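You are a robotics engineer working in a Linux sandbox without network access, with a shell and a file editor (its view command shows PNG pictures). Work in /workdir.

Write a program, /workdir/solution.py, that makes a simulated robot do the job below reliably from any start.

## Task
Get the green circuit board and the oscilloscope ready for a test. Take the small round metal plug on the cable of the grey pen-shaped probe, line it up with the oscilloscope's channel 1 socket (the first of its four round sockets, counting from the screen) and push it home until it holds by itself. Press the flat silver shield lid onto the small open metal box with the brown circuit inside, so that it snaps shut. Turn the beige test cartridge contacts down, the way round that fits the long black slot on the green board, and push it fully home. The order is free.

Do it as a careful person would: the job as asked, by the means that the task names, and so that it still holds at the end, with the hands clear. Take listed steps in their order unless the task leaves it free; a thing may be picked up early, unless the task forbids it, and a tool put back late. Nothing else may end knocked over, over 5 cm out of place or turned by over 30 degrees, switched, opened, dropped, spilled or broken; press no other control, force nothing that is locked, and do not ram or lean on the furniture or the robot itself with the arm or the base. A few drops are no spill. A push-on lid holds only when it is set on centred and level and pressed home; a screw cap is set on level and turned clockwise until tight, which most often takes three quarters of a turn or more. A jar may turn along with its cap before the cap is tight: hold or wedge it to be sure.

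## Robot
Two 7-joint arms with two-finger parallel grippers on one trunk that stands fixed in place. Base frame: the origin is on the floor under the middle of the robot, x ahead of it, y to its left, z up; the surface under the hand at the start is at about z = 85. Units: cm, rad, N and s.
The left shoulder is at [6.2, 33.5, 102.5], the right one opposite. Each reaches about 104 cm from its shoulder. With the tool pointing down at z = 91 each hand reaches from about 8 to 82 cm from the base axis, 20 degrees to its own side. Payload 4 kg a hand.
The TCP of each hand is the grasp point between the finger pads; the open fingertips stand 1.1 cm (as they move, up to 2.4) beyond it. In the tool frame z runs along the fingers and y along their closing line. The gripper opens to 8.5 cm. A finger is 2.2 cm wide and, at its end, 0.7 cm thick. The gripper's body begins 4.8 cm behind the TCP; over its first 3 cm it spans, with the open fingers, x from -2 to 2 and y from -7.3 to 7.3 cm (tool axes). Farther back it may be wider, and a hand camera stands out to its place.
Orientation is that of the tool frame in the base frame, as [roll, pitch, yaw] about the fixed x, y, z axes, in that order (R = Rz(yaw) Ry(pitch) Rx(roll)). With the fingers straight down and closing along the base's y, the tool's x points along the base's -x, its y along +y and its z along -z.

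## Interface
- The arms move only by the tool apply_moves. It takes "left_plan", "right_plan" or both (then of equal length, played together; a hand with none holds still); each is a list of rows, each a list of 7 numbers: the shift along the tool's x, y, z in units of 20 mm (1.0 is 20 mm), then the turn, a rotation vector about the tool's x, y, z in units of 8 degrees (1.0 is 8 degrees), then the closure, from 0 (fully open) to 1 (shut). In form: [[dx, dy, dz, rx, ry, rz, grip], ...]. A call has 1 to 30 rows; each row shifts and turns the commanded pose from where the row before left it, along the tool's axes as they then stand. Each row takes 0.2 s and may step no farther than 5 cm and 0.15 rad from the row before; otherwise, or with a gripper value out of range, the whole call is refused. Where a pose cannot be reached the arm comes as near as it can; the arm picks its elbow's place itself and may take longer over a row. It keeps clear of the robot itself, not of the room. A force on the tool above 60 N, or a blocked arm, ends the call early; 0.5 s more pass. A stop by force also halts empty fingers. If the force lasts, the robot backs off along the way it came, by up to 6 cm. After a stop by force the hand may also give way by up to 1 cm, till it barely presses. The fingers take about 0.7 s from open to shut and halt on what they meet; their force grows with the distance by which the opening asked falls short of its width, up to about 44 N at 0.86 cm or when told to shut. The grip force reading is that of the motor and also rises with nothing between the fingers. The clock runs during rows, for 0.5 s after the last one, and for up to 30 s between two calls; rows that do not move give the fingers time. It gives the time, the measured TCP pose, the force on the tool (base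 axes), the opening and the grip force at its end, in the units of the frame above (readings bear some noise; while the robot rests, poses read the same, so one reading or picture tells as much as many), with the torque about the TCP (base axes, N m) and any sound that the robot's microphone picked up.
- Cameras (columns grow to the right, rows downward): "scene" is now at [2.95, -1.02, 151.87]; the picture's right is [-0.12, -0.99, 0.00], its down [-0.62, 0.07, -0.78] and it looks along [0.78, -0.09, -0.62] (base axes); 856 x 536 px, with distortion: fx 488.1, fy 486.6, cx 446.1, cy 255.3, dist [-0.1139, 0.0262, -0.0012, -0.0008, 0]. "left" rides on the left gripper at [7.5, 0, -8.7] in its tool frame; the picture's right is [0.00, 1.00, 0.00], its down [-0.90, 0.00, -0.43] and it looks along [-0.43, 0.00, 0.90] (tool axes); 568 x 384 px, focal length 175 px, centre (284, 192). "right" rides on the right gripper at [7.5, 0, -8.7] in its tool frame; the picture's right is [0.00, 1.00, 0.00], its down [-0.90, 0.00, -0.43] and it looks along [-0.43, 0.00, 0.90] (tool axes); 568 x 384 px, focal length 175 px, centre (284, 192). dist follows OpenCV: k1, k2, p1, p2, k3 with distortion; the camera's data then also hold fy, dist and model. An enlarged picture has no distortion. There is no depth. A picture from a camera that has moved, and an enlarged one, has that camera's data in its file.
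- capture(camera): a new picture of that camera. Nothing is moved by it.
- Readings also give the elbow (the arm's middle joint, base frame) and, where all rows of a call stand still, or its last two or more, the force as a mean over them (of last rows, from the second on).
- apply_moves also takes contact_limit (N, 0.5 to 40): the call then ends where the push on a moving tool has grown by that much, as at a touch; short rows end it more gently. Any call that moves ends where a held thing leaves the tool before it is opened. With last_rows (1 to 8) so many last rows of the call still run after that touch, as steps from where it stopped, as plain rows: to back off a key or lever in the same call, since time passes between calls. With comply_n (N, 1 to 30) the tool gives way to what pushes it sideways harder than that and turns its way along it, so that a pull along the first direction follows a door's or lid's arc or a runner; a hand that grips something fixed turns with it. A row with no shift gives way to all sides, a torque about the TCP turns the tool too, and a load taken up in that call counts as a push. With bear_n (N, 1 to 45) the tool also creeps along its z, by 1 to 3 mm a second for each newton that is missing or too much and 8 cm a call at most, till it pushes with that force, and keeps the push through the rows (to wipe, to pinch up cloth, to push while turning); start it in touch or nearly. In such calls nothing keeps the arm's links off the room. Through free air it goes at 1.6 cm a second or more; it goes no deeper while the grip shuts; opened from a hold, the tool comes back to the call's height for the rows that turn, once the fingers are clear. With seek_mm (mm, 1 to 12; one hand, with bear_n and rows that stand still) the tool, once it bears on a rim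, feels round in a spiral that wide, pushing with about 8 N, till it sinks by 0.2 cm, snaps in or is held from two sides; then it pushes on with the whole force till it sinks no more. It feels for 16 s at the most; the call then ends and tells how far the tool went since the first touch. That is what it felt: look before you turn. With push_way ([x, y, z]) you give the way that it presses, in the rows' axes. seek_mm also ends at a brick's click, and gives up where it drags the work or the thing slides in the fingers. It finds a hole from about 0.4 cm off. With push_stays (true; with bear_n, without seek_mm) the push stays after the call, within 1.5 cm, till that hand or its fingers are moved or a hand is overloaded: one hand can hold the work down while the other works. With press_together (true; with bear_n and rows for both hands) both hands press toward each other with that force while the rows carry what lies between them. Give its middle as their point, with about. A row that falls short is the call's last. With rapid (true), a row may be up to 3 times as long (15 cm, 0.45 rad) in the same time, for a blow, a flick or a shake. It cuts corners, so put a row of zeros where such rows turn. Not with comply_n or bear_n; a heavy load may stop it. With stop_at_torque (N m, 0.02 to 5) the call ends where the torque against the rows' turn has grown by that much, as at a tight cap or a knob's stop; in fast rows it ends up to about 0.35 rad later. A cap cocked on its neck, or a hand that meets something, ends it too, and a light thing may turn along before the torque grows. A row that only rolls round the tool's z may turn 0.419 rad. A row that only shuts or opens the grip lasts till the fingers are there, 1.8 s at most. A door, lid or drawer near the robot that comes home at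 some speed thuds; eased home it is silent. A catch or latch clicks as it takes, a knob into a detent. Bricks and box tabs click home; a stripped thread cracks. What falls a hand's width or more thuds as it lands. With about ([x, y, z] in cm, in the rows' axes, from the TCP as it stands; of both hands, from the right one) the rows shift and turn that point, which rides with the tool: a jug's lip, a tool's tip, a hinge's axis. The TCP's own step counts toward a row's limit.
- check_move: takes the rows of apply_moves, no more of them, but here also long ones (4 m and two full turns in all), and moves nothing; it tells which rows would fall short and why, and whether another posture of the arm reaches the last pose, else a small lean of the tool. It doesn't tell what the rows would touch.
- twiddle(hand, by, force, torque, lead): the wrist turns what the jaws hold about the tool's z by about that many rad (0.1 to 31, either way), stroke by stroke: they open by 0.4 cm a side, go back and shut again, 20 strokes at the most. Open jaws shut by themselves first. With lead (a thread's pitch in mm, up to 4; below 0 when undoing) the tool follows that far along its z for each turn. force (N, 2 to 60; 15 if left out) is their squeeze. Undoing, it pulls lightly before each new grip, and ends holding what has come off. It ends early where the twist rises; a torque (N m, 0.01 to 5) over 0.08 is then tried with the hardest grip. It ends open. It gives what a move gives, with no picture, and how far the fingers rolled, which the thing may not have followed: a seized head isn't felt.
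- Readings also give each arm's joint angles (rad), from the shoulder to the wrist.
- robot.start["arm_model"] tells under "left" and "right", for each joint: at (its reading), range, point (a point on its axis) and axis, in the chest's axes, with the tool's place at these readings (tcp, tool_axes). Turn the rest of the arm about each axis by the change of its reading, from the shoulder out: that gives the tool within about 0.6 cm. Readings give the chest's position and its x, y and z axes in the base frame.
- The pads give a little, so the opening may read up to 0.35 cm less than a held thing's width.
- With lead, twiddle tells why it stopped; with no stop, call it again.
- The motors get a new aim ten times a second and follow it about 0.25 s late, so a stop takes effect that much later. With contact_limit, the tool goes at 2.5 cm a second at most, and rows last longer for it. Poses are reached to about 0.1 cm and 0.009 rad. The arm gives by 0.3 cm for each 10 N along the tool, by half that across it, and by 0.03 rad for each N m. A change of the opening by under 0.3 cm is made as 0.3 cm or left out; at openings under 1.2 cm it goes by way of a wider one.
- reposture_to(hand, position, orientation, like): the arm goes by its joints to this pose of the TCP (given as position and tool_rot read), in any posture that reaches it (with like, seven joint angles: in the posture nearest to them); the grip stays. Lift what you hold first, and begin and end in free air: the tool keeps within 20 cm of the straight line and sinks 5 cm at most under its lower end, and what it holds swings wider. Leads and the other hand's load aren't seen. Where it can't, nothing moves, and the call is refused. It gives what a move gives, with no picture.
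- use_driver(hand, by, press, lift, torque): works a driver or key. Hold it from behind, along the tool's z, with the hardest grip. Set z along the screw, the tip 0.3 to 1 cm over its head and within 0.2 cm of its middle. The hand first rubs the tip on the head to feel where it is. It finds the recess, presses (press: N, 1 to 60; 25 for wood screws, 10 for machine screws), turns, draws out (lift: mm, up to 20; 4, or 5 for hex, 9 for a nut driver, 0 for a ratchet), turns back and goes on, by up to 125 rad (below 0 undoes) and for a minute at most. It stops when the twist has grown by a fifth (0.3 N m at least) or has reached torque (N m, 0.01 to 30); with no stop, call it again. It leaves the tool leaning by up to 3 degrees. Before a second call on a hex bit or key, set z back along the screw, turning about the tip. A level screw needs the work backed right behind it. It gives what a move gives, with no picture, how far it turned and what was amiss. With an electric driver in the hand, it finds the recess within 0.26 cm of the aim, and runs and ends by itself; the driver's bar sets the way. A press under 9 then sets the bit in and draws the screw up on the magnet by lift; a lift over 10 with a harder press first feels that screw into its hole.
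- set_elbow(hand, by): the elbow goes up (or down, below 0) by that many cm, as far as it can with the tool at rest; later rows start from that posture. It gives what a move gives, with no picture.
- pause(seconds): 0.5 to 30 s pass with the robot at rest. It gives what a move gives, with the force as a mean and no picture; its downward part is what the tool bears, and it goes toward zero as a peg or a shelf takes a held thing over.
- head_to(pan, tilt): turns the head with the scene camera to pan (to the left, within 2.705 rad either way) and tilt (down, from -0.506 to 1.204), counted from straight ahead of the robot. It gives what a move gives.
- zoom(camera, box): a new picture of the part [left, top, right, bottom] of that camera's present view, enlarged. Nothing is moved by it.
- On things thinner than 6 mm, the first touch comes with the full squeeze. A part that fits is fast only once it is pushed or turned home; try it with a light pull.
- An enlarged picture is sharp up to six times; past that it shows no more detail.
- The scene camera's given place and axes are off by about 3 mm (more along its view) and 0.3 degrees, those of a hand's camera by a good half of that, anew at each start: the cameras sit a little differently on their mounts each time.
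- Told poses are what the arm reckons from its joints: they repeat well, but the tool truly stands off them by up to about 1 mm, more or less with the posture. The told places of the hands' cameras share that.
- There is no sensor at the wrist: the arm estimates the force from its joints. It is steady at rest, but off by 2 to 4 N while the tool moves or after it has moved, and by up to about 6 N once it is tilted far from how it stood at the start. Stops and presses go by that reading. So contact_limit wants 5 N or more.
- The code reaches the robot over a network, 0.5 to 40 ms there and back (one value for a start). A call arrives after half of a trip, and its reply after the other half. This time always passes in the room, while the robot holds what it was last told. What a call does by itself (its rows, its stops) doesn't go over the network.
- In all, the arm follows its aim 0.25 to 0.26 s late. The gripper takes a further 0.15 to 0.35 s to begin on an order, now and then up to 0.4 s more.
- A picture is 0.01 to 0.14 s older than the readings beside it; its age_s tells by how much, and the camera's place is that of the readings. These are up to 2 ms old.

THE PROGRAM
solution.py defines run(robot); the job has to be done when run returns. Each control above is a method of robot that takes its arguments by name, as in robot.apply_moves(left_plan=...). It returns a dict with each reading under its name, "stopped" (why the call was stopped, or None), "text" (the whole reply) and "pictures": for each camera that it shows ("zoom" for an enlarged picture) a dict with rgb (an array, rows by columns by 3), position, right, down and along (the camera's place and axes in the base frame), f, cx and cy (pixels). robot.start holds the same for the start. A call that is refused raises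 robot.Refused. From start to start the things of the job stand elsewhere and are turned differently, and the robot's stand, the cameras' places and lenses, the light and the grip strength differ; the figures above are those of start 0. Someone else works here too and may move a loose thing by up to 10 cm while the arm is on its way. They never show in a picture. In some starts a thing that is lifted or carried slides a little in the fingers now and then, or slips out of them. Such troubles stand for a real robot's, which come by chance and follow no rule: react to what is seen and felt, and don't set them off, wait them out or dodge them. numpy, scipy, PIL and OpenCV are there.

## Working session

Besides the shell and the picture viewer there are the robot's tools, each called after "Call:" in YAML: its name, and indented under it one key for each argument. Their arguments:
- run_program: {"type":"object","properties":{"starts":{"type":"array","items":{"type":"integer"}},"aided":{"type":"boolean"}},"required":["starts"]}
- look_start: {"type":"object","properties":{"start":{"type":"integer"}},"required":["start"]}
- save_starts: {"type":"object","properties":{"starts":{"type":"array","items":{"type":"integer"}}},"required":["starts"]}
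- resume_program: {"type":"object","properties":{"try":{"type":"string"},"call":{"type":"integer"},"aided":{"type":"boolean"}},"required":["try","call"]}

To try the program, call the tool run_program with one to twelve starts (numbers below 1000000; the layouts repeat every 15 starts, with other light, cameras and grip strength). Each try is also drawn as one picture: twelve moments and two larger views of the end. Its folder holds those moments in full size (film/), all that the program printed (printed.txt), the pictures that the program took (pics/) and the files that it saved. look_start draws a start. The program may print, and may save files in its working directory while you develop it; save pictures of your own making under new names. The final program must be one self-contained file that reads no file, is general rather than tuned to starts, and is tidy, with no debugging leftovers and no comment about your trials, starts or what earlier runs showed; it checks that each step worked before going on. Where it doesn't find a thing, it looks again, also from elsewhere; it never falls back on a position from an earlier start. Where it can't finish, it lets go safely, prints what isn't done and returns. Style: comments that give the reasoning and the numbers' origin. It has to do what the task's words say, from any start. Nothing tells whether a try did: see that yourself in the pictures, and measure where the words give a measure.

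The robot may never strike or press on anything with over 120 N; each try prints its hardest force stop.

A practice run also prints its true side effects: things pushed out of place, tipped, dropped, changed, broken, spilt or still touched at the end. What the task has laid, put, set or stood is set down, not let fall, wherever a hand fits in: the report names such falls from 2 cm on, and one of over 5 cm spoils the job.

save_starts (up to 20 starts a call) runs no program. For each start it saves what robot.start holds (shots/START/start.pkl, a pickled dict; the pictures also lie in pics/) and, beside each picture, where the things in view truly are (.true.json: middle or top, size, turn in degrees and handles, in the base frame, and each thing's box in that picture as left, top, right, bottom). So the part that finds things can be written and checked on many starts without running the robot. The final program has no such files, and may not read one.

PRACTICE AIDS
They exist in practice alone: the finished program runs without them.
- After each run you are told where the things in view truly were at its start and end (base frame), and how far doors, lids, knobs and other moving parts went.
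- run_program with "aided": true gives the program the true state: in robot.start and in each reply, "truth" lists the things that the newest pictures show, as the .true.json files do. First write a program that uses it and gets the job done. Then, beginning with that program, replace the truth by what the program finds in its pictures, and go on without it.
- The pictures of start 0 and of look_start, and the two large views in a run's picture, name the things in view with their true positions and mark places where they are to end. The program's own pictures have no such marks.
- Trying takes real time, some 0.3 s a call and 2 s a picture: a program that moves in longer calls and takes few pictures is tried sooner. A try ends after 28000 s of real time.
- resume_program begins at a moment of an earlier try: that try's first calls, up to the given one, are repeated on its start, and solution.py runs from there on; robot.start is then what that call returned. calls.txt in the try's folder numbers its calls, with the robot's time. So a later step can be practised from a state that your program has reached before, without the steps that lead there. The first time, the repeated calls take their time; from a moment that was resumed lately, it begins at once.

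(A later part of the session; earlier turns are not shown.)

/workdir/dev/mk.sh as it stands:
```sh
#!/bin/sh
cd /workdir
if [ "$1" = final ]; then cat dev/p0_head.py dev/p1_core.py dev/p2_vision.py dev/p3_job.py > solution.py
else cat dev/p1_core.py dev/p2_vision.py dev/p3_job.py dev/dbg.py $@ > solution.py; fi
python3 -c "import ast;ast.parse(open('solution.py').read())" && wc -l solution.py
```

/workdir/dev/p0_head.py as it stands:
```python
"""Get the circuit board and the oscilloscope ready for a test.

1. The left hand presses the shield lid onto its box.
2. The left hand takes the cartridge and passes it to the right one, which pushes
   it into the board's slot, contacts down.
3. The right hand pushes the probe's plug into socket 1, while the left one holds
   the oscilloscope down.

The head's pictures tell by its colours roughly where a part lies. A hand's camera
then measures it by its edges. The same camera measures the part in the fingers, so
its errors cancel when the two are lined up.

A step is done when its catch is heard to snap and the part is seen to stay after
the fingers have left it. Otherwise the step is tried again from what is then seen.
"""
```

```bash
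cd /workdir; sed -n 1,360p dev/p3_job.py
```

```text
# ---------------------------------------------------------------------------
# The job
# ---------------------------------------------------------------------------

BENCH = (60, 0), (36, 75)   # the middle of the bench, and how far from it the arms can work
CLEAR = 104.0               # a height of the TCP that clears all things in mid bench
FIRM = 30.0                 # the most that a push fit takes, in N
TOUCH = 5.0                 # the lightest touch that tops the error of the arm's force estimate

# How far a guess may be off, along and about a part's axes or, if held, the tool's.
RESTING = (1, 1, 0.3, 0.2, 0.2, 10)        # on the bench it lies level
FALLEN = (1, 1, 1.5, 15, 15, 10)           # after a fall it may lean on something
HELD = (0.5, 0.02, 0.5, 0.06, 0.5, 0.06)   # in the fingers it can only slide in the pads' plane
MATCH = 0.62                               # a true fit matches a greater share of the edges than this

LID_SEAT = shift(0, 0, 0.45)   # the lid's top as it meets the box, from the rim
CARD_TIP = shift(-4.5, 0, 0)   # the end of the contacts, in the cartridge's frame
UPRIGHT = axes(Z, -X)          # the cartridge in the slot's frame; its label says "label to the gold edge"
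PLUG_TIP = shift(2.97, 0, 0)   # the end of the barrel, in the plug's frame


def squared(grip):
    """A part's pose in the tool as the jaws force it: centred, and flat against the pads."""
    normal = grip[:3, abs(grip[1, :3]).argmax()]
    rotation = turn(np.degrees(np.cross(normal, Y)) * np.sign(normal[1])) @ shift(-place(grip)) @ grip
    return shift(place(grip) * (1, 0, 1)) @ rotation


class Push:
    """A held part on its way along `way`: at `target` it meets the mouth, `home` cm farther it is home."""

    def __init__(self, hand, target, way, home):
        self.hand, self.target, self.way, self.home = hand, target, way, home
        self.unloaded = hand.force
        hand.rig.snapped = False

    @property
    def depth(self):
        return (place(self.hand.pose @ self.hand.grip) - place(self.target)) @ self.way

    @property
    def force(self):
        return (self.unloaded - self.hand.force) @ self.way

    def press(self, force):
        """Push on up to a force or a snap. The arm gives 1 cm for about 20 N, so a step adds 3 to 8 N."""
        for _ in range(12):
            missing = force - self.force
            if self.hand.rig.snapped or missing < 1.5 or self.depth > self.home + 0.6:
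                break
            if self.hand.push_to(shift(self.way * np.clip(missing / 20, 0.15, 0.4)) @ self.hand.aim):
                break

    def ease(self):
        """Take most of the push off, lest the hand lurch as it lets go.

        The force may read up to 6 N too high, so a little stays: it must not become a pull.
        """
        for _ in range(3):
            if self.force > 8:
                self.hand.push_to(shift(-self.way * self.force / 25) @ self.hand.aim, 0.4)

    def seek(self):
        """Feel round on the rim for the mouth, which takes a part only within about 1 mm."""
        self.ease()
        way = self.hand.pose[:3, :3].T @ self.way
        self.hand.play(self.hand.rest(2), bear_n=12, seek_mm=3, push_way=way.tolist())
        self.hand.aim = self.hand.pose

    def rock(self, tip, angle):
        """Tip the part about its front end, the one way in which the pads do not square it."""
        pivot = shift(carried(self.hand.grip, place(tip)))
        self.hand.push_to(self.hand.aim @ pivot @ turn(angle * Y) @ inv(pivot), 0.2)

    def finish(self):
        """Ease off; with no snap back out step by step, for the catch may still take."""
        self.ease()
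        for _ in range(8):
            if not self.hand.rig.snapped and self.depth > -1.2:
                self.hand.push_to(shift(-0.5 * self.way) @ self.hand.aim, 0.5)
        if not self.hand.rig.snapped:
            raise Trouble(f"the {self.hand.load.name} did not snap home")


class Job:
    def __init__(self, robot):
        self.rig = Rig(robot)
        self.left, self.right = self.hands = self.rig.left, self.rig.right
        self.places = {}   # the latest pose of each part that has been found
        self.fallen = {}   # where each part that got loose was last held
        self.tiles = []    # the head's latest pictures of the bench
        self.misses = 0    # how often the fingers have shut without the part

    # -- moving ------------------------------------------------------------

    @staticmethod
    def go(hand, goal, step=4.0, **options):
        """Move, and make sure that the hand has met nothing and got there."""
        stopped = hand.move(goal, step, **options)
        if stopped:
            raise Trouble(stopped)
        if norm(place(hand.pose) - place(goal)) > 0.7:
            raise Trouble(f"the {hand.name} hand cannot reach {place(goal).round()}")

    @staticmethod
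    def raised(hand, pose, height=CLEAR):
        """Drawn back along the fingers and up to a height, and in where the arm is too short."""
        way = Z - pose[:3, 2]
        pose = shift(way / way[2] * max(height - pose[2, 3], 0)) @ pose
        inward = (hand.shoulder - place(pose)) * (1, 1, 0)
        return shift(inward / norm(inward) * max(hand.stretch(pose) - ARM + 1.5, 0) * 1.3) @ pose

    def travel(self, hand, goal):
        """Go to a pose; if it is more than a hand's width off, over the top of the things between.

        A load goes no higher than it has to, so that a fall does it no harm.
        """
        if hand.reading("joint angles")[1] < 0:
            self.unfold(hand)
        if norm(place(goal)[:2] - place(hand.aim)[:2]) > 14:
            height = CLEAR if hand.load is None else max(goal[2, 3], hand.aim[2, 3])
            for pose in (hand.aim, goal):
                if pose[2, 3] < height - 1:
                    self.go(hand, self.raised(hand, pose, height))
        self.go(hand, goal, 3.0)

    def park(self, hand):
        """Out of the head's view and of the other hand's way; a load stays over the bench."""
        goal = shift(28, 55 * hand.side, 115) @ tool(30 * hand.side, 10)
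        if hand.load:
            self.travel(hand, over(hand.aim, 40, 36 * hand.side))
        elif norm(place(hand.pose) - place(goal)) > 1:
            if hand.aim[2, 3] < CLEAR - 1:
                self.go(hand, self.raised(hand, hand.aim))
            hand.move(goal, 3.0)

    def unfold(self, hand):
        """Bring an upper arm that leans back over the upright by its joints.

        On a straight line the shoulder might turn over there, and soon meet its end.
        The joint angles are those of the arm model with the elbow up, straight ahead.
        """
        if hand.aim[2, 3] < CLEAR - 1:
            hand.move(self.raised(hand, hand.aim), 2.0)
        self.rig.call("reposture_to", hand=hand.name, position=[52, 33.5 * hand.side, 110],
                      orientation=[np.pi, 0, 0], like=[0, 0.35, 0, 1.25, 0, 1.54, 0])
        hand.aim = hand.pose

    @staticmethod
    def lift_off(hand):
        """Rise straight up. After a lasting push the first move only takes the load off."""
        height = hand.pose[2, 3] + 2.5
        for _ in range(4):
            if hand.pose[2, 3] < height - 0.5:
                hand.aim = hand.pose
                hand.move(shift(0, 0, 2.5) @ hand.aim, 0.8)

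    # -- looking -----------------------------------------------------------

    @staticmethod
    def calibrate(hand):
        """Find where the camera sits on its mount, up to 3 mm off, from how it sees its own fingers."""
        slack = (0.3, 0.3, 0.3, 0.01, 0.01, 0.01)
        best = MATCH
        for x, y in ((38, 35), (34, 25), (36, 45)):   # over the bare front of the bench, till the fit is good
            if best < 0.85:
                hand.move(shift(x, y * hand.side, 112) @ tool(0, 35))
                view = hand.look_at(finger_edges, hand.pose, 1.2)
                fingers, _ = fit(view, finger_edges, hand.pose, slack, 0.6)
                fingers, match = fit(view, finger_edges, fingers, slack, 0.3)
                if match > best:
                    best, hand.camera = match, inv(fingers) @ view.pose

    def survey(self):
        """Picture the whole bench with the head, in six overlapping tiles of 40 by 26 degrees."""
        for hand in self.hands:
            self.park(hand)
        self.tiles = [self.rig.look(pan * sweep, dip, 26) for dip, sweep in ((38, 1), (54, -1)) for pan in (-34, 0, 34)]
        return self.tiles

    def fly_over(self):
        """Picture the bench from above, each empty hand its own half, in three rows from front to back."""
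        views = []
        for hand in self.hands:
            if hand.load is None:
                for y, (x, lean) in itertools.product((12, 46), ((53, -10), (58, 20), (63, 45))):
                    self.travel(hand, shift(x, y * hand.side, 112) @ tool(0, lean))
                    views.append(hand.look([carried(hand.pose, (3, 0, 26))], 14))   # just past the fingertips
                self.park(hand)
        return views

    def whereabouts(self, part, passed=()):
        """Where a part was last seen, or else where pictures of the bench show it, to about 1 cm.

        The head's latest pictures come first, round the place of a fall if there was
        one. Then the head looks again, and then the hands do, from above.
        """
        if part in self.places:
            return self.places[part]
        fallen = part in self.fallen
        likely = (self.fallen[part], (18, 18)) if fallen else BENCH
        for views, region in ((lambda: self.tiles or self.survey(), likely), (self.survey, BENCH),
                              (self.fly_over, BENCH)):
            pose = locate(views(), part, *region, fallen, passed)
            if pose is not None:
                self.places[part] = pose
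                return pose
        raise Trouble(f"the {part.name} is nowhere to be seen")

    def measure(self, hand, part, *guesses):
        """A resting part's exact pose from a close picture, or None if it is not there."""
        view = hand.look_at(part.edges, guesses[0], 1.0)
        if part in self.fallen:
            leans = [0 * X] + [angle * axis for angle in (-40, -20, 20, 40) for axis in (X, Y)]
            guesses = [*guesses, *(fit(view, part.edges, guess @ turn(lean), FALLEN, 0.7)[0]
                                   for guess in guesses for lean in leans)]
        fits = [fit(view, part.edges, guess, RESTING) for guess in guesses]
        # Of two fits that match alike, the more level one is likelier.
        pose, match = max(fits, key=lambda one: one[1] - 0.002 * tilt(one[0]))
        if match < MATCH or not -0.6 < pose[2, 3] - part.height < (4 if part in self.fallen else 0.6):
            return None
        self.places[part] = levelled(pose) if tilt(pose) < 3 else pose
        return self.places[part]

    def inspect(self, hand, part, vantage):
        """Bring a hand to `vantage(pose)` over a part and measure the part from there.

        The part may have been moved by up to 10 cm meanwhile, so the hand first searches
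        that far round the place and follows it. Each new attempt looks from a little
        elsewhere; where the hand finds nothing, the whole bench is searched anew.
        """
        passed = []
        for attempt in range(6):
            guess = self.whereabouts(part, passed)
            self.travel(hand, vantage(guess) @ shift(0, 0.7 * (attempt % 3), -0.7 * (attempt % 3)))
            seen = locate([hand.look_round(place(guess), 13)], part, place(guess), (11, 11), part in self.fallen)
            if seen is not None and norm((place(seen) - place(guess))[:2]) > 1.8:
                self.places[part] = seen
                continue
            near = guess if seen is None else seen     # where its colours do not show, its edges still may
            ends = (0, 180) if part is LID else (0,)   # its patches look alike both ways round
            pose = self.measure(hand, part, *[near @ turn(end * Z) for end in ends])
            if pose is not None:
                return pose
            if seen is None or attempt % 2:
                # After two failures the place may be that of a thing that only looks alike.
                passed = [place(guess)] if attempt % 2 and not passed else []
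                del self.places[part]
                self.tiles = []
        raise Trouble(f"the {part.name} cannot be made out")

    def lose(self, part, pose):
        """A part has got loose at `pose`: the search for it begins under that place."""
        self.fallen[part] = place(pose)
        self.places[part] = shift(place(pose)[:2], part.height) @ turn(heading(pose[:, 0]) * Z)

    @staticmethod
    def check_grip(hand):
        """Measure how the held part lies in the fingers.

        Its weight may have drawn it down. If no such slide fits well, a push or the cable
        may have shoved or turned it. The guesses lie as far apart as a fit reaches.
        """
        part, grip = hand.load, squared(hand.grip)
        known = hand.pose @ grip
        view = hand.look_at(part.edges, known, 1.3)
        down = hand.pose[2, :3] * (-1, 0, -1)
        down /= max(norm(down), 0.1)

        def best(changes):
            # Of two fits that match alike, the one nearer to the known grip is likelier.
            fits = [fit(view, part.edges, hand.pose @ change @ grip, HELD, frame=hand.pose) for change in changes]
            return max(fits, key=lambda one: one[1] - 0.1 * norm(place(inv(known) @ one[0]))
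                       - 0.002 * norm(turn_between(known, one[0])))

        slides = [shift(slide * down) for slide in (0, 0.35, 0.7, 1.05)]
        pose, match = best(slides)
        if match < (MATCH if part is LID else 0.78):   # the thin lid has no room to turn in the fingers
            pose, match = best(slides + [shift(x, 0, z) @ turn(angle * Y) for x in (-0.6, 0, 0.6)
                                         for z in (-0.6, 0, 0.6) for angle in range(-24, 25, 8)])
        if match < MATCH - 0.1:   # the fingers hide some of its edges
            raise Trouble(f"the {part.name} does not show in the {hand.name} hand")
        hand.grip = inv(hand.pose) @ pose

    # -- taking and letting go ---------------------------------------------

    def seize(self, hand, part, pose):
        """Shut the fingers on a part; they must stop at its width."""
        hand.load, hand.grip, hand.slipped = part, squared(inv(hand.pose) @ pose), False
        # 0.75 cm under the lid's width gives nearly the full force, and spares the box if the lid slips.
        hand.open_to(hand.width - 0.75 if part is LID else 0)
        if not hand.holds:
            hand.load = None
            self.misses += 1
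            raise Trouble(f"the {hand.name} hand missed the {part.name}")

    def take(self, hand, part, pose, grasp, gap):
        """Take a part that lies at `pose`, with the tool at `grasp` and the jaws `gap` cm wider than it.

        The part is measured once more from close by. It is low, so the open fingers feel
        for the bench and then rise by 1 mm more than their tips will swing down in shutting.
        """
        hold = inv(pose) @ grasp
        width = part.size[abs(hold[:3, 1]).argmax()]
        hand.open_to(width + gap)
        self.go(hand, grasp @ shift(0, 0, -3.5), 2.0)
        pose = self.measure(hand, part, pose)
        if pose is None:
            raise Trouble(f"the {part.name} is no longer under the hand")
        grasp = pose @ hold
        up = Z - grasp[2, 1] * grasp[:3, 1]   # in the pads' plane
        self.go(hand, shift(1.6 * up) @ grasp, 1.0)
        swing = (fingertips(width) - fingertips(width + gap)) * -grasp[2, 2]
        if (hand.move(shift(0.2 * up) @ grasp, 0.4, contact_limit=TOUCH + 3)
                or hand.move(shift(-(swing + 0.8) * up) @ grasp, 0.12, contact_limit=TOUCH)):
            grasp = shift((swing + 0.1) * up) @ hand.aim
        hand.move(grasp, 0.2)
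        self.seize(hand, part, pose)

    @staticmethod
    def rescue_grasp(hand, part, pose):
        """For a fallen part: as steeply as the arm reaches, and with the camera never low.

        The fingers go 3 mm deep to its sides, or to the lid's ends where those lie more level.
        """
        ends = part is LID and abs(pose[2, 0]) < abs(pose[2, 1]) + 0.1
        tips = shift(0, 0, -fingertips(part.size[0 if ends else 1]))
        grasps = [face_up(pose) @ shift(0, 0, -0.3) @ tool(yaw + 90 * ends, lean) @ tips
                  for lean in range(0, 61, 5) for yaw in (0, 180)]
        return hand.first_in_reach(sorted((grasp for grasp in grasps if grasp[2, 0] > -0.15),
                                          key=lambda grasp: (round(tilt(grasp)), hand.strain(grasp))))

    def pick(self, hand, part, grasp, gap):
        """Find a part and take it; `grasp(pose)` gives the tool's pose for it.

        One that has fallen so that it leans, or that this grasp is out of reach,
        is first taken from above and laid straight.
        """
        self.park(self.right if hand is self.left else self.left)
        back = shift(-2, 0, -8)   # from there the camera sees the whole part, between the fingers
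        hand.open_to(max(part.size[:2]) + gap)
        if part in self.fallen:
            pose = self.inspect(hand, part, lambda pose: self.rescue_grasp(hand, part, pose) @ back)
            if tilt(pose) > 8 or hand.strain(grasp(pose)) > 0.95:
                self.take(hand, part, pose, self.rescue_grasp(hand, part, pose), max(gap, 1.1))
                self.lay_down(hand)
        pose = self.inspect(hand, part, lambda pose: grasp(pose) @ back)
        self.take(hand, part, pose, grasp(pose), gap)

    @staticmethod
    def release(hand, back=5):
        """Open a little wider than the part and draw back along the fingers."""
        hand.open_to(hand.width + (0.6 if hand.width > 5 else 1.6))
        hand.load, hand.aim = None, hand.pose
        hand.move(hand.aim @ shift(0, 0, -back), 1.0)

    def lay_down(self, hand):
        """Set the load down on the bare front of the bench, pointing to the middle.
```

```bash
cd /workdir; sed -n 360,700p dev/p3_job.py; cat dev/inj5.py
```

```text
        """Set the load down on the bare front of the bench, pointing to the middle.

        If it cannot be taken there, it is lowered where it is, till it touches.
        """
        part = hand.load
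        slope = 30 if abs(hand.grip[1, 2]) > 0.5 else 0   # a finger under it needs room
        lying = turn(-slope * Y) @ turn(180 * (hand.grip[2, 2] > 0.3) * X) @ inv(hand.grip)
        rise = 3.5 if part is LID else 5   # enough to clear the box, or the board
        spot = shift(37, 32 if hand is self.left else -5, part.height + rise)
        try:
            self.go(hand, self.raised(hand, hand.aim, hand.aim[2, 3] + rise), 2.0)
            self.travel(hand, hand.first_in_reach([spot @ turn(yaw * hand.side * Z) @ lying for yaw in (-90, 90)]))
        except Trouble:
            if hand.slipped:
                raise
        hand.move(shift(0, 0, TABLE - hand.aim[2, 3]) @ hand.aim, 0.4, contact_limit=TOUCH)
        self.lose(part, hand.pose @ hand.grip)
        self.release(hand)

    # -- pushing home ------------------------------------------------------

    def line_up(self, hand, target, way):
        """Bring the held part to 0.3 cm short of `target`, after a last look at how it lies in the fingers.

        Several short moves one way let the aim make up for the joints' friction.
        """
        self.go(hand, shift(-1.8 * way) @ target @ inv(hand.grip), 1.5)
        self.check_grip(hand)
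        for gap in (1.1, 0.6, 0.3):
            self.go(hand, shift(-gap * way) @ target @ inv(hand.grip), 0.3)

    def insert(self, hand, mouth, way, tip, home, first_push):
        """Push the held part's `tip` into a mouth till it snaps, `home` cm in.

        A push of `first_push` N takes it over 3 mm in, unless it sits on the rim. Then the
        hand feels for the mouth, if that is within the 3 mm that it feels round.
        """
        self.line_up(hand, mouth @ inv(tip), way)
        push = Push(hand, mouth @ inv(tip), way, home)
        push.press(first_push)
        if not self.rig.snapped:
            self.check_grip(hand)
            astray = norm(np.cross(carried(hand.pose @ hand.grip, place(tip)) - place(mouth), way))
            if push.depth < 0.3 and astray < 0.3:
                push.seek()
        # The catch only takes a part that stands straight, so it is rocked to 2.5 and 5 degrees either way.
        for angle in (0, 2.5, -5, 7.5, -10):
            if not self.rig.snapped and push.depth > 0.3:
                push.rock(tip, angle)
                push.press(FIRM)
        push.finish()

    def let_go(self, hand):
        """Let go of a part that has snapped home, and see that it stays."""
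        part, pose = hand.load, hand.pose @ hand.grip
        self.release(hand, 3)
        _, match = fit(hand.look_at(part.edges, pose, 1.3), part.edges, pose, (0.3, 0.3, 0.3, 1, 1, 1), 0.5)
        if not self.rig.snapped or match < MATCH - 0.2:   # what it sits in hides some of its edges
            self.lose(part, pose)
            raise Trouble(f"the {part.name} does not stay")

    # -- the lid -----------------------------------------------------------

    def lid_grasp(self, lid):
        """Square over its ends, the fingertips 1 mm above its rim.

        After a miss the sides serve by turns, for something may lie in a finger's way.
        """
        across = self.misses % 2
        above = lid @ shift(0, 0, fingertips(LID.size[across]) - 0.3)
        return min((above @ tool(yaw + 90 * across) for yaw in (90, -90)), key=self.left.strain)

    def carry_lid(self, goal):
        """Lift the lid gently, turn it there and take it across, low over the bench.

        A long way leads along the bare front of the bench, where a fall would hit nothing.
        """
        hand = self.left
        turned = over(goal, *place(hand.aim)[:2])
        lifted = turned @ turn(heading((inv(turned) @ hand.aim)[:, 0]) * Z)
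        rising = [shift(share * (place(lifted) - place(hand.aim))) @ hand.aim for share in (0.2, 0.6)]
        far = turned[1, 3] - goal[1, 3] > 18
        detour = [over(goal, 42, y) for y in (turned[1, 3], goal[1, 3] + 8)] if far else []
        self.go(hand, goal, via=[*rising, lifted, turned, *detour])

    def box_under_lid(self, box):
        """The box's pose by what shows of its rim past the held lid; None if it has gone from there.

        The near side alone makes up 0.63 of the edges, so a match of 0.8 needs the corners too.
        """
        view = self.left.look_at(rim_edges, box, 1.0)
        for off in (0, -0.25, 0.25):   # a fall of the lid may have nudged it
            pose, match = fit(view, rim_edges, box @ shift(off, off, 0), RESTING)
            if match > 0.8 and (abs(place(pose) - place(box)) < (0.5, 0.5, 0.2)).all():
                self.places[BOX] = levelled(pose)
                return self.places[BOX]
        return None

    def shut_lid(self):
        """The held lid hides most of the box, so the empty hand measures the box first."""
        hand = self.left
        fresh = hand.load is None
        if fresh:
            if LID not in self.fallen:   # a fallen lid may lie on the box
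                self.inspect(hand, BOX, lambda box: shift(place(box) + (-7, 0, 7)) @ tool())
            self.pick(hand, LID, self.lid_grasp, 1.1)
        box = self.whereabouts(BOX)
        # It fits both ways round; the first brings its holes nearest to the trimmers.
        seat = hand.first_in_reach([LID_SEAT, LID_SEAT @ turn(180 * Z)], lambda seat: box @ seat @ inv(hand.grip))

        def above(box, height):
            return shift(0, 0, height) @ box @ seat @ inv(hand.grip)

        if fresh:
            self.carry_lid(above(box, 1.8))
            box = self.box_under_lid(box)
        if not fresh or box is None:
            # Drawn back 7 cm, the lid leaves the camera a free view straight down into the box.
            box = self.inspect(hand, BOX, lambda box: above(box, 1.8) @ shift(-7, 0, 0))
            self.go(hand, above(box, 1.8), 2.0)
        self.check_grip(hand)
        self.go(hand, above(box, 0.35), 0.35)
        push = Push(hand, box @ seat, -Z, home=0.3)
        hand.push_to(above(box, -0.1))
        push.press(FIRM)
        push.finish()
        self.let_go(hand)

    # -- the cartridge -----------------------------------------------------

    @staticmethod
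    def cartridge_grasp(cartridge):
        """By its two narrow sides, leaning back 33 degrees: for reach, and to leave its top end free."""
        return face_up(cartridge) @ shift(-0.4, 0, 1.37) @ tool(0, 33)

    def hand_over(self):
        """Pass the cartridge to the right hand, low over the bare front of the bench.

        That hand takes it by its faces, from the top end, and leans along the slot no
        more than it has to for reach. The cartridge slopes so that both hands clear the bench.
        """
        left, right = self.hands
        seated = self.whereabouts(SLOT) @ UPRIGHT @ inv(CARD_TIP)
        grasps = [shift(1.6, 0, 0) @ axes(Y, -X) @ turn(lean * Y) for lean in sorted(range(-36, 16, 2), key=abs)]
        grasp = right.first_in_reach(grasps, lambda grasp: seated @ grasp)
        meeting = shift(40, 4, 93) @ turn(-90 * Z) @ turn(-30 * Y) @ turn(-10 * X)
        if left.grip[2, 2] > 0:   # it was lying on its face
            meeting = meeting @ turn(180 * X)
        # The hands close in by turns, so that neither sweeps through the other's place.
        self.go(left, shift(0, 8, 0) @ meeting @ inv(left.grip), 3.0)
        right.open_to(3.5)
        self.travel(right, meeting @ shift(9, 0, 0) @ grasp)
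        self.check_grip(left)
        self.go(left, meeting @ inv(left.grip), 2.0)
        self.go(right, meeting @ shift(5, 0, 0) @ grasp, 1.5)
        self.check_grip(left)
        cartridge = left.pose @ left.grip
        self.go(right, cartridge @ shift(4.5, 0, 0) @ grasp, 1.5)
        self.go(right, cartridge @ grasp, 0.5, contact_limit=TOUCH + 3)
        self.seize(right, CARTRIDGE, cartridge)
        self.release(left)
        self.park(left)

    def slot_vantage(self, slot):
        """Drawn back along the slot till the camera sees all of it past the cartridge's corner."""
        hand = self.right
        above = shift(0, 0, 2.5) @ slot @ UPRIGHT @ inv(CARD_TIP)
        vantages = []
        for lean in range(0, -31, -3):
            swung = above @ inv(hand.grip) @ turn(lean * Y)
            eye = carried(inv(slot) @ swung, place(hand.camera))
            corner = carried(inv(slot) @ swung @ hand.grip, np.array(CARTRIDGE.size) * (-0.5, 0.5, 0))
            hidden = corner[1] - (eye[1] - corner[1]) * corner[2] / (eye[2] - corner[2])
            vantages.append(shift(-(hidden + 3.5) * slot[:3, 1]) @ swung)   # the slot's ears end 3 cm out
        return hand.first_in_reach(vantages)

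    def clear_socket(self, socket):
        """If the seated cartridge bars the way to the socket, slide the board aside by it.

        The hand with the plug is 13 cm wide, and lower than the cartridge's top
        within 12 cm of the socket. The board goes well under the 5 cm that it may.
        """
        hand = self.right
        corners = carried(inv(socket) @ hand.pose @ hand.grip, [(0, y, z) for y in (-3.6, 3.6) for z in (-0.7, 0.7)])
        side = np.sign(corners[:, 1].mean())
        overlap = (7 - side * corners[corners[:, 0] > -12, 1]).max(initial=0)
        if overlap > 0:
            hand.move(shift(side * min(overlap, 3.2) * socket[:3, 1]) @ hand.aim, 0.3, contact_limit=12)

    def seat_cartridge(self):
        left, right = self.hands
        socket = self.whereabouts(SOCKET)
        if right.load is None:
            if left.load is None:
                # Opened no wider than this, the fingers stay clear of the power supply beside it.
                self.pick(left, CARTRIDGE, self.cartridge_grasp, 0.65)
                self.go(left, shift(0, 0, 1) @ left.aim, 0.8)
                self.go(left, shift(-4, -2, 3) @ left.aim, 2.0)
                self.check_grip(left)
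            self.hand_over()
        slot = self.inspect(right, SLOT, self.slot_vantage)
        # The bench backs the board, so the first push may be firm enough for the catch.
        self.insert(right, slot @ UPRIGHT, -Z, CARD_TIP, home=0.9, first_push=22)
        self.clear_socket(socket)
        self.let_go(right)

    # -- the plug ----------------------------------------------------------

    @staticmethod
    def plug_grasp(plug, lean):
        """By the dark body, from behind, the lower corners of the 2.2 cm wide fingers just off the bench."""
        tips = shift(0.8, 0, 1.1 * np.sin(np.radians(lean)) - 0.6)
        return plug @ tips @ tool(0, lean) @ shift(0, 0, -fingertips(PLUG.size[1]))

    def hold_scope(self, socket):
        """The oscilloscope is too light to take the plug's push, so the shut left hand presses it down.

        The fingertips go to its top, 14.4 cm above the sockets and clear of its buttons and its handle.
        """
        hand = self.left
        top = hand.first_in_reach([socket @ shift(4.3, 6, 14.4) @ tool(-35, lean) @ shift(0, 0, -fingertips(0))
                                   for lean in range(40, 66, 2)])
        hand.open_to(0)
        self.travel(hand, shift(-8, 4, 6) @ top)
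        self.go(hand, shift(0, 0, 2.5) @ top, 2.0)
        if not hand.move(shift(0, 0, -1.5) @ top, 0.4, contact_limit=TOUCH + 1):
            raise Trouble("the left hand did not meet the oscilloscope's top")
        way = hand.pose[:3, :3].T @ (-Z - 0.1 * socket[:3, 0])   # down, and a little against the plug
        hand.play(hand.rest(4), bear_n=FIRM, push_way=way.tolist(), push_stays=True)

    def connect_plug(self):
        hand = self.right
        socket = self.whereabouts(SOCKET)
        if hand.load is None:
            # The least lean that reaches the socket keeps the hand highest over the board.
            pushed = socket @ shift(2.5, 0, 0) @ inv(PLUG_TIP)
            lean = hand.first_in_reach(range(40, 66), lambda lean: self.plug_grasp(pushed, lean))
            self.pick(hand, PLUG, lambda pose: self.plug_grasp(pose, lean), 1.7)
            self.go(hand, shift(0, 0, 1) @ hand.aim, 0.8)
            self.check_grip(hand)
            # The cable has to pass in front of the soldering iron that stands between, and over the cartridge.
            self.go(hand, shift(min(56 - hand.aim[0, 3], 0), 6, 97 - hand.aim[2, 3]) @ hand.aim)
            self.go(hand, shift(55, place(socket)[1] - 26, 97) @ tool(0, lean))
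            self.go(hand, shift(66, place(socket)[1] - 2, 98) @ tool(0, lean))
        socket = self.inspect(hand, SOCKET, lambda socket: socket @ shift(-5, 0, 5) @ inv(hand.grip @ PLUG_TIP))
        try:
            self.hold_scope(socket)
            # The left hand may have shifted the oscilloscope a little.
            self.go(hand, socket @ shift(-3, 0, 2) @ inv(hand.grip @ PLUG_TIP), 1.5)
            socket = self.measure(hand, SOCKET, socket)
            if socket is None:
                raise Trouble("the socket is no longer in front of the plug")
            # A light first push, for on the socket's rim a hard one would turn the plug in the fingers.
            self.insert(hand, socket, socket[:3, 0], PLUG_TIP, home=1.25, first_push=11)
            self.let_go(hand)
        finally:
            self.lift_off(self.left)

    # -- the whole ---------------------------------------------------------

    def recover(self):
        """After trouble: see what the hands still hold, and get the empty ones clear."""
        for hand in self.hands:
            hand.aim = hand.pose
            if hand.load:
                hand.play(hand.rest(3))   # empty jaws need a moment to run shut
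                if not hand.holds:
                    self.lose(hand.load, hand.pose @ hand.grip)
                    hand.load = None
            if hand.load is None and hand.pose[2, 3] < CLEAR:
                hand.open_to(hand.reading("opening") + 1.0)
                hand.move(hand.aim @ shift(0, 0, -5), 1.5)

    def start_afresh(self):
        """Lay down what is held and forget where things are, lest a bad grip or a false find go on failing."""
        for hand in self.hands:
            if hand.load:
                self.lay_down(hand)
        self.places, self.tiles = {}, []

    def attempt(self, action):
        """Tell whether an action went through; if not, leave the hands ready for the next."""
        try:
            action()
        except Trouble as trouble:
            print(f"Trouble: {trouble}.")
            with contextlib.suppress(Trouble):
                self.recover()
            return False
        return True

    def complete(self, step):
        """Up to three rounds of four tries; the hands are empty after each."""
        for _ in range(3):
            if any(self.attempt(step) for _ in range(4)):
                return True
            self.attempt(self.start_afresh)
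        return False

    def get_ready(self):
        for hand in self.hands:
            self.calibrate(hand)
            self.park(hand)

    def get_clear(self):
        for hand in self.hands:
            hand.move(self.raised(hand, hand.aim), 2.0)
            hand.move(shift(-8, 0, 2) @ hand.aim)


def run(robot):
    job = Job(robot)
    job.attempt(job.get_ready)
    # The plug comes last, so that its cable never lies in the way.
    steps = {"shutting the lid": job.shut_lid,
             "seating the cartridge": job.seat_cartridge,
             "connecting the plug": job.connect_plug}
    undone = [name for name, step in steps.items() if not job.complete(step)]
    job.attempt(job.get_clear)
    print(f"Not done: {', '.join(undone)}." if undone else "All three steps are done.")

# ---- dev: staged drops
import os
_N = int(os.getcwd().split('start')[-1]) if 'start' in os.getcwd() else -1
_PLAN = {0: ('lid', .5, .4, 8), 1: ('lid', 0, 3.7, 10), 2: ('lid', 4.7, .5, 5), 3: ('lid', 3.4, -2.8, 25), 5: ('lid', -.5, -3.4, -20),
         4: ('none',), 6: ('cartL', .5), 7: ('cartL', 1), 8: ('cartR', .45), 9: ('cartR', 1), 10: ('plug', 1), 11: ('plug', 2), 12: ('plug', 3), 13: ('cartR', .3), 14: ('cartR', .8)}
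_I = _PLAN[_N % 15]; _S['done'] = False
def _drop(hand):
    _S['done'] = True; _say('STAGED DROP', _I, place(hand.pose))
    hand.open_to(hand.width + 1); hand.play(hand.rest(3)); hand.slipped = True
    raise Trouble('staged drop')
@_wrap(Job, 'line_up')
def _(old, self, hand, target, way):
    if _I[0] == 'lid' and hand.load is LID and not _S['done']:
        self.go(hand, shift(0, 0, 1.8) @ target @ shift(_I[1], _I[2], 0) @ turn(_I[3] * Z) @ inv(hand.grip)); _drop(hand)
    old(self, hand, target, way)
@_wrap(Job, 'go')
def _(old, self, hand, goal, *a, **k):
    far = norm((place(goal) - place(hand.aim))[:2]) > 12
    kind = {(CARTRIDGE, 'left'): 'cartL', (CARTRIDGE, 'right'): 'cartR', (PLUG, 'right'): 'plug'}.get((hand.load, hand.name))
    if far and not _S['done'] and kind == _I[0]:
        if kind == 'plug':
            _S['leg'] = _S.get('leg', 0) + 1
            if _S['leg'] == _I[1]: old(self, hand, goal, *a, **k); _drop(hand)
        else:
            rows = hand.rows_between(hand.aim, goal, 3.0); hand.play(rows[:int(len(rows) * _I[1] + .5)]); hand.aim = hand.pose; _drop(hand)
    old(self, hand, goal, *a, **k)
_whole = _run
def _run(robot):
    if _N % 15 in (0, 4):
        Job.survey = lambda self: ([self.park(h) for h in self.hands], [])[1]
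        _S['done'] = True
        return _whole(robot)
    job = Job(robot); job.attempt(job.get_ready)
    _say('result', job.complete({'lid': job.shut_lid, 'cartL': job.seat_cartridge, 'cartR': job.seat_cartridge, 'plug': job.connect_plug}[_I[0]]))
    job.attempt(job.get_clear)
```

```bash
cd /workdir; sh dev/mk.sh final; for p in p1_core p2_vision p3_job; do cp dev/$p.py dev/${p}_v9.py; done; awk 'length>120' solution.py | wc -l
```

```text
1405 solution.py
0
```

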